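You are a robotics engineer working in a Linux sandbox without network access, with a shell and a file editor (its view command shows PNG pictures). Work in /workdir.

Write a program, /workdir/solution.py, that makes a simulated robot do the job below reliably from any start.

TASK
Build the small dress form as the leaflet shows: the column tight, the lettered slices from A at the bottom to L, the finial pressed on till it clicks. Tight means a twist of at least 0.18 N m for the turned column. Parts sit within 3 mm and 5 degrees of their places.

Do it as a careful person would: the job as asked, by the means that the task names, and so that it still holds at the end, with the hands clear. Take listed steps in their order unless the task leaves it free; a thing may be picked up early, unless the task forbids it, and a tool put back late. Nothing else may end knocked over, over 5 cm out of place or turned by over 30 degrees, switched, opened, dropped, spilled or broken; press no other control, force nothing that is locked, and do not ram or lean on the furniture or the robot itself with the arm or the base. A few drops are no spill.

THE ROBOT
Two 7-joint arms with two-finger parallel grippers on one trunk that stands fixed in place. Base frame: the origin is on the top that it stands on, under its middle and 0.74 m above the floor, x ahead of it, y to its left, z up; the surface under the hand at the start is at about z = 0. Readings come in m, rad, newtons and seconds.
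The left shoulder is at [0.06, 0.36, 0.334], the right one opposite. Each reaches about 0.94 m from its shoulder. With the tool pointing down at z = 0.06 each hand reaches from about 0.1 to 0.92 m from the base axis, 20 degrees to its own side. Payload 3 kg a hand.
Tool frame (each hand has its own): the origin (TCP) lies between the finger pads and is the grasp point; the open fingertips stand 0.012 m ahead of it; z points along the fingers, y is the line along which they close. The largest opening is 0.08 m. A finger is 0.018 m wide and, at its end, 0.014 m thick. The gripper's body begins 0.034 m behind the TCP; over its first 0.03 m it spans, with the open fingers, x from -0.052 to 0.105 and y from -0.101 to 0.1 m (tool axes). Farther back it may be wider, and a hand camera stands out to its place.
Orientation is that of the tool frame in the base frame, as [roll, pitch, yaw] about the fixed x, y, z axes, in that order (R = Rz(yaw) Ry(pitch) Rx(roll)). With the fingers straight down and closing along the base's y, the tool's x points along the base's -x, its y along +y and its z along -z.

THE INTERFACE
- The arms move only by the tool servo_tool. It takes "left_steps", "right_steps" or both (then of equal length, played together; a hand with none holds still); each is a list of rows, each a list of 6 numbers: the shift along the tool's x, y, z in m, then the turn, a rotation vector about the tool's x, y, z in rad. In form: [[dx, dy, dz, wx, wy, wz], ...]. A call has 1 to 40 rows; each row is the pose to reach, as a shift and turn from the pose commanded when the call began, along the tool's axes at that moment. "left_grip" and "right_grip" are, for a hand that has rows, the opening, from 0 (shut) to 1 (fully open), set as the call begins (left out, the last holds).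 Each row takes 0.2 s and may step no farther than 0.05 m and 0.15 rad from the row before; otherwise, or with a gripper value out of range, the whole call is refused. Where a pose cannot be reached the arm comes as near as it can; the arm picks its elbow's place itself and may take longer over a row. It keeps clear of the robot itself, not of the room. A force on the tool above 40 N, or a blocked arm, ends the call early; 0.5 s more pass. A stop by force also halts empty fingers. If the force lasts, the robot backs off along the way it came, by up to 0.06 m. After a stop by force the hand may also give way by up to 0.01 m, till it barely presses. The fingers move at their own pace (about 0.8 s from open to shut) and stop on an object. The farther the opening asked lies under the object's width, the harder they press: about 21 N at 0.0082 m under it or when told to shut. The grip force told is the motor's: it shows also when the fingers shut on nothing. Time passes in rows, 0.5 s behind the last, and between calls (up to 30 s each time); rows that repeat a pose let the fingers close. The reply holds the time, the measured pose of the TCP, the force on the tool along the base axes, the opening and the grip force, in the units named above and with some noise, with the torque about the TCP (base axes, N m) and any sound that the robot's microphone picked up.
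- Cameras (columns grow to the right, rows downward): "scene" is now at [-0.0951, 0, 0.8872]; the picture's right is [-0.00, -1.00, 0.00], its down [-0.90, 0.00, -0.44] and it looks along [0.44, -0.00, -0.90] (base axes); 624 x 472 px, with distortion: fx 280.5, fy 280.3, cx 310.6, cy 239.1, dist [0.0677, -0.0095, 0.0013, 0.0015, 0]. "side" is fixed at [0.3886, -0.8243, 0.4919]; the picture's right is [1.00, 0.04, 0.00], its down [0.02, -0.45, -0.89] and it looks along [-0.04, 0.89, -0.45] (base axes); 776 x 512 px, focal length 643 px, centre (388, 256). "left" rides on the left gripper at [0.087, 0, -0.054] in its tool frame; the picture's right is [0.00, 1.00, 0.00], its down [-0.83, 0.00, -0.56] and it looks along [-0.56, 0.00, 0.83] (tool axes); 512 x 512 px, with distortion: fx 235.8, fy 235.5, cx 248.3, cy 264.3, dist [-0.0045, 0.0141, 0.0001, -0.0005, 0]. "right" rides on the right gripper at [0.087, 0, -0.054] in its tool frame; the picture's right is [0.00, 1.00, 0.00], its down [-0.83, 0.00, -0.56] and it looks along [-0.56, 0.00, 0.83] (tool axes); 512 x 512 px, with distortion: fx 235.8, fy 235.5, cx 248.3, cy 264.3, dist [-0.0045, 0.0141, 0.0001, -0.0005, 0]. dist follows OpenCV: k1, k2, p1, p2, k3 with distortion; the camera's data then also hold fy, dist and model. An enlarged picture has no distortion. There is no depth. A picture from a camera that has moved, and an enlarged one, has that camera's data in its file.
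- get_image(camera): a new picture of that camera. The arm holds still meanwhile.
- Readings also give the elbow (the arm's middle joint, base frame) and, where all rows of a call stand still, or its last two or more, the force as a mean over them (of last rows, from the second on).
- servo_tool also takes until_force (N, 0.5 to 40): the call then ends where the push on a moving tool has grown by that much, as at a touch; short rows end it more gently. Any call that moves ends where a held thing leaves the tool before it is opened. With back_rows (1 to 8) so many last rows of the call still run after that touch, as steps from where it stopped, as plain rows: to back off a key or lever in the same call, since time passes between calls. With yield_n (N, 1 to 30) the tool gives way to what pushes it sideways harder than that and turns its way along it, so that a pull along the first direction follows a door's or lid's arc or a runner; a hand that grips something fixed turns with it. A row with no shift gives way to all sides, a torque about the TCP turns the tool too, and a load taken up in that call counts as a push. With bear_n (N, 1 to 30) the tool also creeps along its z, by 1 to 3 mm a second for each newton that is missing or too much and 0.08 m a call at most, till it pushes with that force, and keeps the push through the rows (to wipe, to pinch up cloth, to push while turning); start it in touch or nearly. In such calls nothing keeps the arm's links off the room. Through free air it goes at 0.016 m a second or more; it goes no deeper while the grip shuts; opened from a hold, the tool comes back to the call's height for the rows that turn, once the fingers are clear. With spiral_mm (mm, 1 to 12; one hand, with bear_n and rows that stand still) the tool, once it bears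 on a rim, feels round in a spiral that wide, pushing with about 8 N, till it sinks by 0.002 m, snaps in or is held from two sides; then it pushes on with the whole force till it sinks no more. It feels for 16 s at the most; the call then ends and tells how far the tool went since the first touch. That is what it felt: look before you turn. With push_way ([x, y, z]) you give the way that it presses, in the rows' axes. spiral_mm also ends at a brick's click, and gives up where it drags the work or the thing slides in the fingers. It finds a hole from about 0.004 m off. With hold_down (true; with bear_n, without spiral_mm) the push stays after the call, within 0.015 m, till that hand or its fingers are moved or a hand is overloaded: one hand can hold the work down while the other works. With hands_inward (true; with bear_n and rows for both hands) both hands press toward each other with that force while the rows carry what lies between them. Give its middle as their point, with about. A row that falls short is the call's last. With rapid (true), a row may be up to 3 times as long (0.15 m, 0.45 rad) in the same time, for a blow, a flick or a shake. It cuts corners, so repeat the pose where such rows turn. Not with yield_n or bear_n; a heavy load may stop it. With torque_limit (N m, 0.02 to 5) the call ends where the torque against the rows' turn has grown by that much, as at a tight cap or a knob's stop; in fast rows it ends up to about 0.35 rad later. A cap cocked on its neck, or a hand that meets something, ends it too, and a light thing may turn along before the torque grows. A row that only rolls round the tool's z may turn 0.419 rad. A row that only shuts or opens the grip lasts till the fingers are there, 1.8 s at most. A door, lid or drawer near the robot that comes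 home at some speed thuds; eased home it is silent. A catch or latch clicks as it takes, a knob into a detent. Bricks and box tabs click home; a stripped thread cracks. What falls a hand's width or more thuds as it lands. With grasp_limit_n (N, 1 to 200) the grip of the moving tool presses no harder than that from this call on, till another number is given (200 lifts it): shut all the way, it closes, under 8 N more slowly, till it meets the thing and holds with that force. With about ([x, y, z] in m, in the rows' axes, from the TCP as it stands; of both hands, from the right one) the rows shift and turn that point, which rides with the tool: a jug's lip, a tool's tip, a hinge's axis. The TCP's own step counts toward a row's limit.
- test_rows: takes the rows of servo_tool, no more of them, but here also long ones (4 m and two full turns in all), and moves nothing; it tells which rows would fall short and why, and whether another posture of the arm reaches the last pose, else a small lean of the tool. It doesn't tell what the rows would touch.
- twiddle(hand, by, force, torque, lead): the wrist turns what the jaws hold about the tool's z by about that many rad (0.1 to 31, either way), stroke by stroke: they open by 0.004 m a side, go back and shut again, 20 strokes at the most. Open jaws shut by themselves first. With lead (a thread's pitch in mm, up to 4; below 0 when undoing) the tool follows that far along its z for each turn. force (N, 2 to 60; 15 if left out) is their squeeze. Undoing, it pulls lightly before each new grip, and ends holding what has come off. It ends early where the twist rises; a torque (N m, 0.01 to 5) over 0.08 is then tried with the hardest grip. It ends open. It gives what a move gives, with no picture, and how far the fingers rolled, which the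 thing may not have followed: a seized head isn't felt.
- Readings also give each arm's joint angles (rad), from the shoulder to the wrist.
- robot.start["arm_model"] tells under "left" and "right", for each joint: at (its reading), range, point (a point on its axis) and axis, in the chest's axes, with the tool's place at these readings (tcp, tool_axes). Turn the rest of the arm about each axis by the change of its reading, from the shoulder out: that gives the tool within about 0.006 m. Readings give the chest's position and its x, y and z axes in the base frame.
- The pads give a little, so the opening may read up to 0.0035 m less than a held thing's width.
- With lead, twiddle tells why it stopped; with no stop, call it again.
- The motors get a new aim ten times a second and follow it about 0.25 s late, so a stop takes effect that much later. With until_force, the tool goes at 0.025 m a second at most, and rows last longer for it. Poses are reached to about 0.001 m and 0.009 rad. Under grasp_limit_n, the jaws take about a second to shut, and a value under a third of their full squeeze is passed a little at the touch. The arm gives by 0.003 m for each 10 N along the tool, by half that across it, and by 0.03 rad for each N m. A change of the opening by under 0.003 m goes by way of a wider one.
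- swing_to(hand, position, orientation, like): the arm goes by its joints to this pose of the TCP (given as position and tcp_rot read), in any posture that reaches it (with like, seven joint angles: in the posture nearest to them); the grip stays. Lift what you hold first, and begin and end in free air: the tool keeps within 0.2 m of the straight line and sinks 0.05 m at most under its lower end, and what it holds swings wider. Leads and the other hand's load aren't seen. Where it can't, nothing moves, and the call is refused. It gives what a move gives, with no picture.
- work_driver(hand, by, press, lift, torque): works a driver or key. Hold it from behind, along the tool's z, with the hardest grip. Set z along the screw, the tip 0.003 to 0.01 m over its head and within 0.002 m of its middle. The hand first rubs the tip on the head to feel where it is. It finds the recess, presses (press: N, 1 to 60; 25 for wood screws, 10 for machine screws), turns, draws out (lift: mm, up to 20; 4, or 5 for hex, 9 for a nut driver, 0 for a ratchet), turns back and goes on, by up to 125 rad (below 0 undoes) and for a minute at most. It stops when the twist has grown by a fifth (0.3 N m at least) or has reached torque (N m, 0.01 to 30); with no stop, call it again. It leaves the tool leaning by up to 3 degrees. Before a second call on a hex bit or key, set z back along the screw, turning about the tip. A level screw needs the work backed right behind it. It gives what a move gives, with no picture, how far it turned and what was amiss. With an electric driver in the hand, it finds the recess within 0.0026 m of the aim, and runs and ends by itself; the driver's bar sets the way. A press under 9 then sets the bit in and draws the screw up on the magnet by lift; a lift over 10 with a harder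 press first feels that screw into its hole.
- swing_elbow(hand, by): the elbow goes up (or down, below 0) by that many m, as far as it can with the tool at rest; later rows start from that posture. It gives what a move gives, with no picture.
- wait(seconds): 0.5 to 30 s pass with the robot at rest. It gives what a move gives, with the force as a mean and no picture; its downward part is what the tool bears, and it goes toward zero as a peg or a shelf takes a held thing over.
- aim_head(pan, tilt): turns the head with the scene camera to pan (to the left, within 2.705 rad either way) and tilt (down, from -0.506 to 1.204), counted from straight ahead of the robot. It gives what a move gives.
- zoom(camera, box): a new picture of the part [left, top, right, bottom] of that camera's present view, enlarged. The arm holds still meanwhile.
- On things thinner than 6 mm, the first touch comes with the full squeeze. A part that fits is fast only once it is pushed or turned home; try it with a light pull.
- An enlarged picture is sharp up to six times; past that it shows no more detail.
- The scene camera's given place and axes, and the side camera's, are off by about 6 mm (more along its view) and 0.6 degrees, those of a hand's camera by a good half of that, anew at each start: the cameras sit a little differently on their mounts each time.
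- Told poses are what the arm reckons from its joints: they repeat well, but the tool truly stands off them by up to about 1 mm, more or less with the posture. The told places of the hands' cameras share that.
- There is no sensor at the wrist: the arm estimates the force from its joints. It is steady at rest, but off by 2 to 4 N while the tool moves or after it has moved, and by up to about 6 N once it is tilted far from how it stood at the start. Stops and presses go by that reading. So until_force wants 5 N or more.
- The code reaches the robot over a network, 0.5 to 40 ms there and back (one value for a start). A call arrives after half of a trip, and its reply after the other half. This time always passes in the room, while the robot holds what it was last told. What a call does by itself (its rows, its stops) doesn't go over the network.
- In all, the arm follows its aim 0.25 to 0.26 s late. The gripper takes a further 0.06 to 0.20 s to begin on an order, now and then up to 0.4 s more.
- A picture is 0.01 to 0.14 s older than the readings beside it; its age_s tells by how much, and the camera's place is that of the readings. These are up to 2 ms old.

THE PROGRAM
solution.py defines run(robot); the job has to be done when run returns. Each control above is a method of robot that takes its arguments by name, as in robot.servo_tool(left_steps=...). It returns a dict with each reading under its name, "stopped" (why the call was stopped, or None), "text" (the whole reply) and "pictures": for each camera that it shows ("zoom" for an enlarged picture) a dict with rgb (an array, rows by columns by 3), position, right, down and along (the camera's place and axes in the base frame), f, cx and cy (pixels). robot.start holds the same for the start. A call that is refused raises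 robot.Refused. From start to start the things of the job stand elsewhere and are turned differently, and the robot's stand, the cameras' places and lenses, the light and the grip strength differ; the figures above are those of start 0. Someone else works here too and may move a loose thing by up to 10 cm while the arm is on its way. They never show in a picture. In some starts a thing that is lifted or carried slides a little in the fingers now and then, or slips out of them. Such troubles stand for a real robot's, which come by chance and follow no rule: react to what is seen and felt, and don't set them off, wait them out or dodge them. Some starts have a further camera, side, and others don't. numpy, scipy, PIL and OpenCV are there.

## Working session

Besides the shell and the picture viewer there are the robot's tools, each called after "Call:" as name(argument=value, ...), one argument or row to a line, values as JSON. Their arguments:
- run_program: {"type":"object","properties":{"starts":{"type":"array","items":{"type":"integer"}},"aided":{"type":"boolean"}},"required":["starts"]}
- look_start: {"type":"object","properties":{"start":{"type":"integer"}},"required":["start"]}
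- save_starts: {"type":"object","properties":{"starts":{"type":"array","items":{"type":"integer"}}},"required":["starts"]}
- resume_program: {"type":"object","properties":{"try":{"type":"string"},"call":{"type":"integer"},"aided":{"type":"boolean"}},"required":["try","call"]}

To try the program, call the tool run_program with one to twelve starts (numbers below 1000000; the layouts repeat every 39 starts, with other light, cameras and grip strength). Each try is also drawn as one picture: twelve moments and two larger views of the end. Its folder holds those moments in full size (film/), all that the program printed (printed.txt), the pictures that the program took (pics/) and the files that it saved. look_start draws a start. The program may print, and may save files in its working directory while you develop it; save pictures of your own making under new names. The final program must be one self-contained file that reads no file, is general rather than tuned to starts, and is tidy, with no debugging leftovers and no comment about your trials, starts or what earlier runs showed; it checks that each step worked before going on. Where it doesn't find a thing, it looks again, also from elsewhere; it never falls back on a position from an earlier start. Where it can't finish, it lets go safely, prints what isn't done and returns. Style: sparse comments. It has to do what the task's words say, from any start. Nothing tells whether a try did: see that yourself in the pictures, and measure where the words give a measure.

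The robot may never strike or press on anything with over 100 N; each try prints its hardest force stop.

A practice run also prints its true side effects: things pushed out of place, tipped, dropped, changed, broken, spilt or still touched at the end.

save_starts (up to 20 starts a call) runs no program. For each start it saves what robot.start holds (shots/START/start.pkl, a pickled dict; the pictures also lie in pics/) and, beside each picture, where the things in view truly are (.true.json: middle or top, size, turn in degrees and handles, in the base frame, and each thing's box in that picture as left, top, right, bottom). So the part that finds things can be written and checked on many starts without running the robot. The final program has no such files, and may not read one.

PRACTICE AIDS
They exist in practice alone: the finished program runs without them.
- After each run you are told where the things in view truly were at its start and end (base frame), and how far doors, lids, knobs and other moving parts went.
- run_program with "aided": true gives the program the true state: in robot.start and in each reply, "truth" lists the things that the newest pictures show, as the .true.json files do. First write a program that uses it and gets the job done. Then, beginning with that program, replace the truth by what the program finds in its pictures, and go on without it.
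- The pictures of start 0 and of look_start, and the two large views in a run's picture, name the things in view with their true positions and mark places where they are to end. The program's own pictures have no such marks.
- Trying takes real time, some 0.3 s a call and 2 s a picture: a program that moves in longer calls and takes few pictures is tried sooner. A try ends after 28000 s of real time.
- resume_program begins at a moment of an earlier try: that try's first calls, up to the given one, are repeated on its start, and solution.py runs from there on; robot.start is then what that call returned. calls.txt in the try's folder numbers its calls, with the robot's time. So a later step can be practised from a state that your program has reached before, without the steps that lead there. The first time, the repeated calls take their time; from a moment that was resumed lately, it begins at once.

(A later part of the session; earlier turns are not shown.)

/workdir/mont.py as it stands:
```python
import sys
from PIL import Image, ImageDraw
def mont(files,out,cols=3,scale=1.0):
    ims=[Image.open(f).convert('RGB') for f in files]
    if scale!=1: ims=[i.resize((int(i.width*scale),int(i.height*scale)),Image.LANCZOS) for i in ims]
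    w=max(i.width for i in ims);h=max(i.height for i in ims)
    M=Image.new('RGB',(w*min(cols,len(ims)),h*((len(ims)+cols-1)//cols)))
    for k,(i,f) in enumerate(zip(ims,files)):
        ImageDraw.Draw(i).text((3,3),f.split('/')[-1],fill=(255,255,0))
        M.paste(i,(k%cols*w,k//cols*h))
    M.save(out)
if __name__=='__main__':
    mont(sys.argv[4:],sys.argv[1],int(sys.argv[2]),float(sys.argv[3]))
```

Call:
run_program(
  starts=[50731,61257,72018,83344,94460,105579,116683,127790,138802,149917,160025,171136],
)

```text
start 50731: the program ran to its end; ended at 702 s after 583 calls; force stops 0; side effects: none; picture: runs/047_start50731/film.png
truly, at the start (base frame, m): form foot middle [0.38, -0.172, 0.022], turned -96.0 degrees; column collar middle [0.174, -0.391, 0.005], turned -44.0 degrees; hip plate middle [0.496, -0.222, 0.011], turned -98.0 degrees; form slice middle [0.366, -0.031, 0.01], turned 67.0 degrees; form slice middle [0.297, -0.481, 0.01], turned 29.0 degrees; form slice middle [0.245, 0.029, 0.01], turned -89.0 degrees; form slice middle [0.401, -0.309, 0.01], turned -110.0 degrees; form slice middle [0.489, 0.122, 0.01], turned 52.0 degrees; form slice middle [0.6, -0.501, 0.01], turned 8.0 degrees; form slice middle [0.463, -0.067, 0.01], turned 3.0 degrees; form slice middle [0.213, -0.296, 0.01], turned 149.0 degrees; form slice middle [0.35, 0.102, 0.01], turned -14.0 degrees; form slice middle [0.411, -0.518, 0.01], turned -159.0 degrees; form slice middle [0.182, -0.14, 0.01], turned -25.0 degrees; form slice middle [0.498, -0.358, 0.011], turned -95.0 degrees; form neck middle [0.375, 0.254, 0.019], turned -164.0 degrees
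truly, at the end (base frame, m): form foot middle [0.383, -0.172, 0.022], turned -99.0 degrees; column collar middle [0.383, -0.171, 0.027], turned -104.0 degrees; hip plate middle [0.384, -0.174, 0.092], turned 180.0 degrees; form slice middle [0.384, -0.173, 0.106], turned 180.0 degrees; form slice middle [0.384, -0.174, 0.119], turned 180.0 degrees; form slice middle [0.384, -0.173, 0.132], turned 180.0 degrees; form slice middle [0.384, -0.172, 0.145], turned 180.0 degrees; form slice middle [0.384, -0.171, 0.158], turned -180.0 degrees; form slice middle [0.384, -0.17, 0.171], turned -180.0 degrees; form slice middle [0.384, -0.17, 0.184], turned -180.0 degrees; form slice middle [0.384, -0.169, 0.197], turned -180.0 degrees; form slice middle [0.384, -0.166, 0.21], turned -180.0 degrees; form slice middle [0.384, -0.168, 0.223], turned -180.0 degrees; form slice middle [0.384, -0.172, 0.236], turned -180.0 degrees; form slice middle [0.384, -0.173, 0.25], turned 180.0 degrees; form neck middle [0.384, -0.172, 0.271], turned -54.0 degrees
The dress form is built.

start 61257: the program ran to its end; ended at 657 s after 552 calls; force stops 0; side effects: none; picture: runs/047_start61257/film.png
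truly, at the start (base frame, m): form foot middle [0.39, -0.132, 0.022], turned -84.0 degrees; column collar middle [0.322, 0.135, 0.005], turned 45.0 degrees; hip plate middle [0.496, -0.118, 0.011], turned -93.0 degrees; form slice middle [0.411, 0.036, 0.01], turned 59.0 degrees; form slice middle [0.265, -0.421, 0.01], turned -76.0 degrees; form slice middle [0.109, 0.153, 0.01], turned 101.0 degrees; form slice middle [0.379, -0.249, 0.01], turned -23.0 degrees; form slice middle [0.478, 0.291, 0.01], turned -86.0 degrees; form slice middle [0.5, -0.354, 0.01], turned 41.0 degrees; form slice middle [0.5, 0.003, 0.01], turned 100.0 degrees; form slice middle [0.241, -0.271, 0.01], turned 19.0 degrees; form slice middle [0.439, 0.174, 0.01], turned 96.0 degrees; form slice middle [0.387, -0.374, 0.01], turned -62.0 degrees; form slice middle [0.26, 0.044, 0.01], turned -9.0 degrees; form slice middle [0.516, -0.267, 0.011], turned -85.0 degrees; form neck middle [0.201, -0.048, 0.019], turned 114.0 degrees
truly, at the end (base frame, m): form foot middle [0.39, -0.133, 0.022], turned -82.0 degrees; column collar middle [0.39, -0.133, 0.027], turned 19.0 degrees; hip plate middle [0.39, -0.132, 0.092], turned 0.0 degrees; form slice middle [0.39, -0.132, 0.106], turned 0.0 degrees; form slice middle [0.39, -0.131, 0.119], turned 0.0 degrees; form slice middle [0.39, -0.132, 0.132], turned 0.0 degrees; form slice middle [0.391, -0.133, 0.145], turned 0.0 degrees; form slice middle [0.391, -0.134, 0.158], turned 0.0 degrees; form slice middle [0.391, -0.134, 0.171], turned 0.0 degrees; form slice middle [0.39, -0.135, 0.184], turned 0.0 degrees; form slice middle [0.39, -0.136, 0.197], turned 0.0 degrees; form slice middle [0.391, -0.138, 0.21], turned 0.0 degrees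; form slice middle [0.391, -0.136, 0.223], turned 0.0 degrees; form slice middle [0.391, -0.133, 0.236], turned 0.0 degrees; form slice middle [0.391, -0.133, 0.25], turned 0.0 degrees; form neck middle [0.391, -0.134, 0.271], turned 138.0 degrees
Trying again: it found no way there; nothing moved.
The dress form is built.

start 72018: the program ran to its end; ended at 609 s after 519 calls; force stops 0; side effects: none; picture: runs/047_start72018/film.png
truly, at the start (base frame, m): form foot middle [0.22, 0.037, 0.022], turned -173.0 degrees; column collar middle [0.501, -0.02, 0.005], turned -115.0 degrees; hip plate middle [0.409, 0.064, 0.011], turned -34.0 degrees; form slice middle [0.396, 0.191, 0.01], turned 147.0 degrees; form slice middle [0.17, -0.189, 0.01], turned -163.0 degrees; form slice middle [0.233, 0.397, 0.01], turned -87.0 degrees; form slice middle [0.433, -0.117, 0.01], turned -97.0 degrees; form slice middle [0.455, 0.336, 0.01], turned -98.0 degrees; form slice middle [0.485, -0.261, 0.01], turned 30.0 degrees; form slice middle [0.491, 0.186, 0.01], turned -96.0 degrees; form slice middle [0.156, -0.085, 0.01], turned -86.0 degrees; form slice middle [0.347, 0.337, 0.01], turned -27.0 degrees; form slice middle [0.339, -0.235, 0.01], turned -107.0 degrees; form slice middle [0.271, 0.189, 0.01], turned 48.0 degrees; form slice middle [0.502, -0.104, 0.011], turned 106.0 degrees; form neck middle [0.312, 0.435, 0.019], turned 86.0 degrees
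truly, at the end (base frame, m): form foot middle [0.22, 0.038, 0.022], turned -173.0 degrees; column collar middle [0.22, 0.037, 0.027], turned -66.0 degrees; hip plate middle [0.22, 0.039, 0.092], turned 0.0 degrees; form slice middle [0.22, 0.039, 0.106], turned 0.0 degrees; form slice middle [0.221, 0.039, 0.119], turned 0.0 degrees; form slice middle [0.221, 0.038, 0.132], turned 0.0 degrees; form slice middle [0.22, 0.037, 0.145], turned -1.0 degrees; form slice middle [0.22, 0.036, 0.158], turned -1.0 degrees; form slice middle [0.22, 0.036, 0.171], turned -1.0 degrees; form slice middle [0.22, 0.035, 0.184], turned 0.0 degrees; form slice middle [0.219, 0.034, 0.197], turned 0.0 degrees; form slice middle [0.22, 0.032, 0.21], turned 0.0 degrees; form slice middle [0.22, 0.034, 0.223], turned 0.0 degrees; form slice middle [0.22, 0.037, 0.236], turned 0.0 degrees; form slice middle [0.22, 0.038, 0.25], turned 0.0 degrees; form neck middle [0.22, 0.036, 0.271], turned 47.0 degrees
Trying again: C has moved or fallen.
Trying again: I has moved or fallen.
The dress form is built.

start 83344: the program ran to its end; ended at 640 s after 548 calls; force stops 0; side effects: none; picture: runs/047_start83344/film.png
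truly, at the start (base frame, m): form foot middle [0.371, 0.14, 0.022], turned -83.0 degrees; column collar middle [0.363, 0.509, 0.005], turned -135.0 degrees; hip plate middle [0.492, 0.14, 0.011], turned -98.0 degrees; form slice middle [0.366, 0.305, 0.01], turned -109.0 degrees; form slice middle [0.119, -0.111, 0.01], turned -137.0 degrees; form slice middle [0.264, 0.362, 0.01], turned 179.0 degrees; form slice middle [0.377, 0.01, 0.01], turned 21.0 degrees; form slice middle [0.468, 0.43, 0.01], turned 155.0 degrees; form slice middle [0.488, -0.127, 0.01], turned -33.0 degrees; form slice middle [0.484, 0.28, 0.01], turned 126.0 degrees; form slice middle [0.279, -0.024, 0.01], turned -89.0 degrees; form slice middle [0.364, 0.414, 0.01], turned -77.0 degrees; form slice middle [0.371, -0.121, 0.01], turned -57.0 degrees; form slice middle [0.251, 0.247, 0.01], turned 76.0 degrees; form slice middle [0.488, 0.023, 0.011], turned -45.0 degrees; form neck middle [0.23, 0.461, 0.019], turned 36.0 degrees
truly, at the end (base frame, m): form foot middle [0.371, 0.139, 0.022], turned -79.0 degrees; column collar middle [0.371, 0.14, 0.027], turned 156.0 degrees; hip plate middle [0.372, 0.138, 0.092], turned -136.0 degrees; form slice middle [0.372, 0.138, 0.106], turned -136.0 degrees; form slice middle [0.373, 0.138, 0.119], turned -135.0 degrees; form slice middle [0.373, 0.138, 0.132], turned -135.0 degrees; form slice middle [0.372, 0.139, 0.145], turned -136.0 degrees; form slice middle [0.371, 0.139, 0.158], turned -136.0 degrees; form slice middle [0.37, 0.14, 0.171], turned -136.0 degrees; form slice middle [0.37, 0.14, 0.184], turned -136.0 degrees; form slice middle [0.369, 0.141, 0.197], turned -136.0 degrees; form slice middle [0.367, 0.143, 0.21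], turned -136.0 degrees; form slice middle [0.369, 0.141, 0.223], turned -136.0 degrees; form slice middle [0.372, 0.139, 0.236], turned -136.0 degrees; form slice middle [0.372, 0.139, 0.25], turned -136.0 degrees; form neck middle [0.371, 0.14, 0.271], turned -39.0 degrees
The dress form is built.

start 94460: the program ran to its end; ended at 619 s after 525 calls; force stops 0; side effects: none; picture: runs/047_start94460/film.png
truly, at the start (base frame, m): form foot middle [0.362, 0.132, 0.022], turned 176.0 degrees; column collar middle [0.193, 0.151, 0.005], turned -28.0 degrees; hip plate middle [0.482, 0.144, 0.011], turned -110.0 degrees; form slice middle [0.362, 0.293, 0.01], turned -101.0 degrees; form slice middle [0.211, -0.148, 0.01], turned 122.0 degrees; form slice middle [0.249, 0.405, 0.01], turned -89.0 degrees; form slice middle [0.325, 0.01, 0.01], turned -155.0 degrees; form slice middle [0.468, 0.402, 0.01], turned 164.0 degrees; form slice middle [0.497, -0.148, 0.01], turned -109.0 degrees; form slice middle [0.453, 0.306, 0.01], turned 120.0 degrees; form slice middle [0.122, -0.028, 0.01], turned 77.0 degrees; form slice middle [0.362, 0.437, 0.01], turned -73.0 degrees; form slice middle [0.375, -0.109, 0.01], turned 143.0 degrees; form slice middle [0.179, 0.239, 0.01], turned 60.0 degrees; form slice middle [0.48, 0.039, 0.011], turned 107.0 degrees; form neck middle [0.201, 0.498, 0.019], turned -175.0 degrees
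truly, at the end (base frame, m): form foot middle [0.363, 0.132, 0.022], turned 177.0 degrees; column collar middle [0.363, 0.132, 0.027], turned -104.0 degrees; hip plate middle [0.364, 0.131, 0.092], turned -135.0 degrees; form slice middle [0.364, 0.131, 0.106], turned -135.0 degrees; form slice middle [0.365, 0.13, 0.119], turned -135.0 degrees; form slice middle [0.365, 0.131, 0.132], turned -135.0 degrees; form slice middle [0.364, 0.131, 0.145], turned -135.0 degrees; form slice middle [0.363, 0.132, 0.158], turned -136.0 degrees; form slice middle [0.363, 0.132, 0.171], turned -136.0 degrees; form slice middle [0.363, 0.133, 0.184], turned -136.0 degrees; form slice middle [0.362, 0.133, 0.197], turned -136.0 degrees; form slice middle [0.36, 0.135, 0.21], turned -136.0 degrees; form slice middle [0.362, 0.133, 0.223], turned -136.0 degrees; form slice middle [0.364, 0.132, 0.236], turned -136.0 degrees; form slice middle [0.364, 0.131, 0.25], turned -136.0 degrees; form neck middle [0.364, 0.132, 0.271], turned 94.0 degrees
The dress form is built.

start 105579: the program ran to its end; ended at 651 s after 573 calls; force stops 0; side effects: none; picture: runs/047_start105579/film.png
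truly, at the start (base frame, m): form foot middle [0.354, 0.446, 0.022], turned -95.0 degrees; column collar middle [0.279, 0.3, 0.005], turned 86.0 degrees; hip plate middle [0.49, 0.446, 0.011], turned -76.0 degrees; form slice middle [0.373, 0.576, 0.01], turned -87.0 degrees; form slice middle [0.221, 0.15, 0.01], turned -98.0 degrees; form slice middle [0.184, 0.74, 0.01], turned 1.0 degrees; form slice middle [0.373, 0.276, 0.01], turned -165.0 degrees; form slice middle [0.481, 0.688, 0.01], turned 153.0 degrees; form slice middle [0.521, 0.169, 0.01], turned 48.0 degrees; form slice middle [0.483, 0.601, 0.01], turned 98.0 degrees; form slice middle [0.157, 0.249, 0.01], turned -13.0 degrees; form slice middle [0.318, 0.681, 0.01], turned 19.0 degrees; form slice middle [0.359, 0.166, 0.01], turned -21.0 degrees; form slice middle [0.137, 0.562, 0.01], turned 146.0 degrees; form slice middle [0.463, 0.257, 0.011], turned -114.0 degrees; form neck middle [0.272, 0.871, 0.019], turned -86.0 degrees
truly, at the end (base frame, m): form foot middle [0.354, 0.445, 0.022], turned -93.0 degrees; column collar middle [0.355, 0.445, 0.027], turned 126.0 degrees; hip plate middle [0.356, 0.445, 0.092], turned -89.0 degrees; form slice middle [0.356, 0.445, 0.106], turned -89.0 degrees; form slice middle [0.357, 0.446, 0.119], turned -89.0 degrees; form slice middle [0.356, 0.446, 0.132], turned -89.0 degrees; form slice middle [0.355, 0.445, 0.145], turned -89.0 degrees; form slice middle [0.355, 0.445, 0.158], turned -89.0 degrees; form slice middle [0.354, 0.446, 0.171], turned -89.0 degrees; form slice middle [0.354, 0.446, 0.184], turned -89.0 degrees; form slice middle [0.353, 0.446, 0.197], turned -89.0 degrees; form slice middle [0.351, 0.446, 0.21], turned -89.0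 degrees; form slice middle [0.354, 0.446, 0.223], turned -88.0 degrees; form slice middle [0.357, 0.445, 0.236], turned -88.0 degrees; form slice middle [0.358, 0.445, 0.25], turned -88.0 degrees; form neck middle [0.357, 0.445, 0.271], turned 117.0 degrees
Trying again: B has moved or fallen.
The dress form is built.

start 116683: the program ran to its end; ended at 673 s after 575 calls; force stops 0; side effects: none; picture: runs/047_start116683/film.png
truly, at the start (base frame, m): form foot middle [0.336, 0.031, 0.022], turned -95.0 degrees; column collar middle [0.279, 0.176, 0.005], turned 104.0 degrees; hip plate middle [0.469, 0.111, 0.011], turned -86.0 degrees; form slice middle [0.353, 0.153, 0.01], turned -90.0 degrees; form slice middle [0.173, -0.251, 0.01], turned -28.0 degrees; form slice middle [0.28, 0.321, 0.01], turned 64.0 degrees; form slice middle [0.372, -0.109, 0.01], turned -17.0 degrees; form slice middle [0.472, 0.34, 0.01], turned -133.0 degrees; form slice middle [0.521, -0.273, 0.01], turned -64.0 degrees; form slice middle [0.473, 0.202, 0.01], turned 170.0 degrees; form slice middle [0.249, -0.13, 0.01], turned -167.0 degrees; form slice middle [0.37, 0.296, 0.01], turned -96.0 degrees; form slice middle [0.288, -0.223, 0.01], turned -97.0 degrees; form slice middle [0.174, 0.243, 0.01], turned 51.0 degrees; form slice middle [0.468, -0.007, 0.011], turned 58.0 degrees; form neck middle [0.144, 0.06, 0.019], turned 103.0 degrees
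truly, at the end (base frame, m): form foot middle [0.336, 0.03, 0.022], turned -91.0 degrees; column collar middle [0.336, 0.03, 0.027], turned 80.0 degrees; hip plate middle [0.336, 0.032, 0.092], turned -23.0 degrees; form slice middle [0.336, 0.032, 0.106], turned -22.0 degrees; form slice middle [0.337, 0.032, 0.119], turned -22.0 degrees; form slice middle [0.336, 0.031, 0.132], turned -22.0 degrees; form slice middle [0.336, 0.03, 0.145], turned -22.0 degrees; form slice middle [0.336, 0.029, 0.158], turned -22.0 degrees; form slice middle [0.336, 0.028, 0.171], turned -23.0 degrees; form slice middle [0.336, 0.027, 0.184], turned -23.0 degrees; form slice middle [0.335, 0.026, 0.197], turned -23.0 degrees; form slice middle [0.334, 0.024, 0.21], turned -23.0 degrees; form slice middle [0.335, 0.027, 0.223], turned -23.0 degrees; form slice middle [0.336, 0.03, 0.236], turned -23.0 degrees; form slice middle [0.336, 0.03, 0.25], turned -23.0 degrees; form neck middle [0.336, 0.029, 0.271], turned 132.0 degrees
The dress form is built.

start 127790: the program ran to its end; ended at 711 s after 598 calls; force stops 0; side effects: none; picture: runs/047_start127790/film.png
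truly, at the start (base frame, m): form foot middle [0.369, -0.017, 0.022], turned -83.0 degrees; column collar middle [0.259, 0.072, 0.005], turned -85.0 degrees; hip plate middle [0.484, -0.017, 0.011], turned 86.0 degrees; form slice middle [0.352, 0.103, 0.01], turned 12.0 degrees; form slice middle [0.255, -0.376, 0.01], turned -58.0 degrees; form slice middle [0.108, 0.193, 0.01], turned -119.0 degrees; form slice middle [0.409, -0.187, 0.01], turned -126.0 degrees; form slice middle [0.425, 0.212, 0.01], turned 145.0 degrees; form slice middle [0.471, -0.316, 0.01], turned 110.0 degrees; form slice middle [0.49, 0.099, 0.01], turned -80.0 degrees; form slice middle [0.282, -0.2, 0.01], turned -93.0 degrees; form slice middle [0.22, 0.226, 0.01], turned 140.0 degrees; form slice middle [0.363, -0.35, 0.01], turned -169.0 degrees; form slice middle [0.187, 0.008, 0.01], turned 86.0 degrees; form slice middle [0.498, -0.144, 0.011], turned 100.0 degrees; form neck middle [0.302, 0.32, 0.019], turned 71.0 degrees
truly, at the end (base frame, m): form foot middle [0.369, -0.019, 0.022], turned -79.0 degrees; column collar middle [0.369, -0.019, 0.027], turned -71.0 degrees; hip plate middle [0.369, -0.02, 0.092], turned -180.0 degrees; form slice middle [0.368, -0.02, 0.106], turned -180.0 degrees; form slice middle [0.368, -0.021, 0.119], turned -180.0 degrees; form slice middle [0.368, -0.02, 0.132], turned 180.0 degrees; form slice middle [0.368, -0.019, 0.145], turned -180.0 degrees; form slice middle [0.368, -0.017, 0.158], turned -179.0 degrees; form slice middle [0.368, -0.017, 0.171], turned -179.0 degrees; form slice middle [0.368, -0.017, 0.184], turned -179.0 degrees; form slice middle [0.368, -0.016, 0.197], turned -179.0 degrees; form slice middle [0.368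, -0.014, 0.21], turned -179.0 degrees; form slice middle [0.368, -0.017, 0.223], turned -179.0 degrees; form slice middle [0.368, -0.02, 0.236], turned -180.0 degrees; form slice middle [0.368, -0.021, 0.25], turned -180.0 degrees; form neck middle [0.368, -0.019, 0.271], turned 58.0 degrees
The dress form is built.

start 138802: the program ran to its end; ended at 647 s after 522 calls; force stops 0; side effects: none; picture: runs/047_start138802/film.png
truly, at the start (base frame, m): form foot middle [0.371, 0.14, 0.022], turned -83.0 degrees; column collar middle [0.363, 0.509, 0.005], turned -135.0 degrees; hip plate middle [0.493, 0.139, 0.011], turned -99.0 degrees; form slice middle [0.366, 0.304, 0.01], turned -110.0 degrees; form slice middle [0.119, -0.111, 0.01], turned -137.0 degrees; form slice middle [0.264, 0.362, 0.01], turned 179.0 degrees; form slice middle [0.377, 0.01, 0.01], turned 21.0 degrees; form slice middle [0.468, 0.43, 0.01], turned 155.0 degrees; form slice middle [0.488, -0.127, 0.01], turned -33.0 degrees; form slice middle [0.484, 0.28, 0.01], turned 126.0 degrees; form slice middle [0.279, -0.025, 0.01], turned -89.0 degrees; form slice middle [0.364, 0.414, 0.01], turned -77.0 degrees; form slice middle [0.371, -0.121, 0.01], turned -57.0 degrees; form slice middle [0.252, 0.247, 0.01], turned 76.0 degrees; form slice middle [0.488, 0.022, 0.011], turned -45.0 degrees; form neck middle [0.23, 0.461, 0.019], turned 36.0 degrees
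truly, at the end (base frame, m): form foot middle [0.371, 0.139, 0.022], turned -79.0 degrees; column collar middle [0.371, 0.139, 0.027], turned -157.0 degrees; hip plate middle [0.372, 0.138, 0.092], turned -135.0 degrees; form slice middle [0.372, 0.138, 0.106], turned -135.0 degrees; form slice middle [0.373, 0.137, 0.119], turned -135.0 degrees; form slice middle [0.373, 0.137, 0.132], turned -135.0 degrees; form slice middle [0.372, 0.138, 0.145], turned -136.0 degrees; form slice middle [0.371, 0.139, 0.158], turned -135.0 degrees; form slice middle [0.371, 0.14, 0.171], turned -135.0 degrees; form slice middle [0.37, 0.14, 0.184], turned -135.0 degrees; form slice middle [0.37, 0.141, 0.197], turned -135.0 degrees; form slice middle [0.368, 0.142, 0.21], turned -135.0 degrees; form slice middle [0.37, 0.141, 0.223], turned -136.0 degrees; form slice middle [0.372, 0.139, 0.236], turned -136.0 degrees; form slice middle [0.372, 0.138, 0.25], turned -136.0 degrees; form neck middle [0.372, 0.14, 0.271], turned -38.0 degrees
The dress form is built.

start 149917: the program ran to its end; ended at 653 s after 544 calls; force stops 0; side effects: none; picture: runs/047_start149917/film.png
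truly, at the start (base frame, m): form foot middle [0.371, 0.14, 0.022], turned -83.0 degrees; column collar middle [0.363, 0.509, 0.005], turned -135.0 degrees; hip plate middle [0.493, 0.139, 0.011], turned -99.0 degrees; form slice middle [0.366, 0.304, 0.01], turned -110.0 degrees; form slice middle [0.119, -0.111, 0.01], turned -137.0 degrees; form slice middle [0.264, 0.362, 0.01], turned 179.0 degrees; form slice middle [0.377, 0.01, 0.01], turned 21.0 degrees; form slice middle [0.468, 0.43, 0.01], turned 155.0 degrees; form slice middle [0.488, -0.127, 0.01], turned -33.0 degrees; form slice middle [0.484, 0.28, 0.01], turned 126.0 degrees; form slice middle [0.279, -0.025, 0.01], turned -89.0 degrees; form slice middle [0.364, 0.414, 0.01], turned -77.0 degrees; form slice middle [0.371, -0.121, 0.01], turned -57.0 degrees; form slice middle [0.252, 0.247, 0.01], turned 76.0 degrees; form slice middle [0.488, 0.022, 0.011], turned -45.0 degrees; form neck middle [0.23, 0.461, 0.019], turned 36.0 degrees
truly, at the end (base frame, m): form foot middle [0.371, 0.14, 0.022], turned -81.0 degrees; column collar middle [0.371, 0.14, 0.027], turned 156.0 degrees; hip plate middle [0.372, 0.139, 0.092], turned -135.0 degrees; form slice middle [0.372, 0.139, 0.106], turned -135.0 degrees; form slice middle [0.373, 0.139, 0.119], turned -135.0 degrees; form slice middle [0.373, 0.139, 0.132], turned -135.0 degrees; form slice middle [0.372, 0.14, 0.145], turned -135.0 degrees; form slice middle [0.372, 0.141, 0.158], turned -135.0 degrees; form slice middle [0.371, 0.141, 0.171], turned -135.0 degrees; form slice middle [0.371, 0.142, 0.184], turned -135.0 degrees; form slice middle [0.37, 0.143, 0.197], turned -135.0 degrees; form slice middle [0.369, 0.144, 0.21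], turned -135.0 degrees; form slice middle [0.371, 0.143, 0.223], turned -135.0 degrees; form slice middle [0.373, 0.141, 0.236], turned -135.0 degrees; form slice middle [0.374, 0.14, 0.25], turned -135.0 degrees; form neck middle [0.373, 0.141, 0.271], turned -36.0 degrees
The dress form is built.

start 160025: the program ran to its end; ended at 664 s after 549 calls; force stops 0; side effects: none; picture: runs/047_start160025/film.png
truly, at the start (base frame, m): form foot middle [0.372, -0.055, 0.022], turned 83.0 degrees; column collar middle [0.207, 0.024, 0.005], turned 25.0 degrees; hip plate middle [0.491, -0.047, 0.011], turned 72.0 degrees; form slice middle [0.375, 0.067, 0.01], turned -159.0 degrees; form slice middle [0.262, -0.341, 0.01], turned -107.0 degrees; form slice middle [0.123, 0.222, 0.01], turned -10.0 degrees; form slice middle [0.376, -0.174, 0.01], turned -176.0 degrees; form slice middle [0.439, 0.217, 0.01], turned -102.0 degrees; form slice middle [0.491, -0.357, 0.01], turned -77.0 degrees; form slice middle [0.481, 0.061, 0.01], turned -97.0 degrees; form slice middle [0.224, -0.2, 0.01], turned 27.0 degrees; form slice middle [0.353, 0.204, 0.01], turned -95.0 degrees; form slice middle [0.353, -0.269, 0.01], turned 82.0 degrees; form slice middle [0.251, 0.095, 0.01], turned -180.0 degrees; form slice middle [0.491, -0.222, 0.011], turned 36.0 degrees; form neck middle [0.359, 0.318, 0.019], turned -104.0 degrees
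truly, at the end (base frame, m): form foot middle [0.372, -0.055, 0.022], turned 86.0 degrees; column collar middle [0.373, -0.055, 0.027], turned 8.0 degrees; hip plate middle [0.372, -0.053, 0.092], turned 0.0 degrees; form slice middle [0.373, -0.053, 0.106], turned 0.0 degrees; form slice middle [0.373, -0.052, 0.119], turned 0.0 degrees; form slice middle [0.373, -0.053, 0.132], turned 0.0 degrees; form slice middle [0.373, -0.053, 0.145], turned 0.0 degrees; form slice middle [0.372, -0.054, 0.158], turned 0.0 degrees; form slice middle [0.373, -0.055, 0.171], turned 0.0 degrees; form slice middle [0.373, -0.055, 0.184], turned 0.0 degrees; form slice middle [0.373, -0.056, 0.197], turned 0.0 degrees; form slice middle [0.373, -0.059, 0.21], turned 0.0 degrees; form slice middle [0.373, -0.057, 0.223], turned 0.0 degrees; form slice middle [0.373, -0.054, 0.236], turned 0.0 degrees; form slice middle [0.373, -0.053, 0.25], turned 0.0 degrees; form neck middle [0.374, -0.054, 0.271], turned -120.0 degrees
Trying again: neck has moved or fallen.
The dress form is built.

start 171136: the program ran to its end; ended at 664 s after 563 calls; force stops 0; side effects: none; picture: runs/047_start171136/film.png
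truly, at the start (base frame, m): form foot middle [0.362, 0.105, 0.022], turned -80.0 degrees; column collar middle [0.499, 0.295, 0.005], turned -90.0 degrees; hip plate middle [0.495, 0.097, 0.011], turned -102.0 degrees; form slice middle [0.313, 0.252, 0.01], turned -106.0 degrees; form slice middle [0.191, -0.227, 0.01], turned -8.0 degrees; form slice middle [0.287, 0.387, 0.01], turned 166.0 degrees; form slice middle [0.377, -0.025, 0.01], turned -180.0 degrees; form slice middle [0.499, 0.4, 0.01], turned -105.0 degrees; form slice middle [0.534, -0.174, 0.01], turned 86.0 degrees; form slice middle [0.49, 0.198, 0.01], turned -72.0 degrees; form slice middle [0.098, 0.028, 0.01], turned 60.0 degrees; form slice middle [0.399, 0.396, 0.01], turned 28.0 degrees; form slice middle [0.334, -0.117, 0.01], turned -68.0 degrees; form slice middle [0.136, 0.166, 0.01], turned 144.0 degrees; form slice middle [0.436, -0.099, 0.011], turned 159.0 degrees; form neck middle [0.183, 0.41, 0.019], turned -77.0 degrees
truly, at the end (base frame, m): form foot middle [0.362, 0.105, 0.022], turned -78.0 degrees; column collar middle [0.362, 0.105, 0.027], turned -147.0 degrees; hip plate middle [0.362, 0.103, 0.092], turned -158.0 degrees; form slice middle [0.362, 0.103, 0.106], turned -158.0 degrees; form slice middle [0.362, 0.103, 0.119], turned -158.0 degrees; form slice middle [0.363, 0.103, 0.132], turned -158.0 degrees; form slice middle [0.363, 0.104, 0.145], turned -158.0 degrees; form slice middle [0.362, 0.105, 0.158], turned -158.0 degrees; form slice middle [0.362, 0.106, 0.171], turned -158.0 degrees; form slice middle [0.361, 0.107, 0.184], turned -158.0 degrees; form slice middle [0.361, 0.107, 0.197], turned -158.0 degrees; form slice middle [0.36, 0.109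, 0.21], turned -157.0 degrees; form slice middle [0.36, 0.107, 0.223], turned -157.0 degrees; form slice middle [0.361, 0.104, 0.236], turned -158.0 degrees; form slice middle [0.362, 0.103, 0.25], turned -158.0 degrees; form neck middle [0.361, 0.104, 0.271], turned -145.0 degrees
Trying again: hip has moved or fallen.
The dress form is built.
```

```bash
cd /workdir; python3 mont.py /tmp/a.png 6 0.35 $(for d in runs/047_*; do ls $d/pics/*_zoom.png | sort -V | tail -1; done); cmp solution.py old/final_v4.py && echo same
```

```text
same
```

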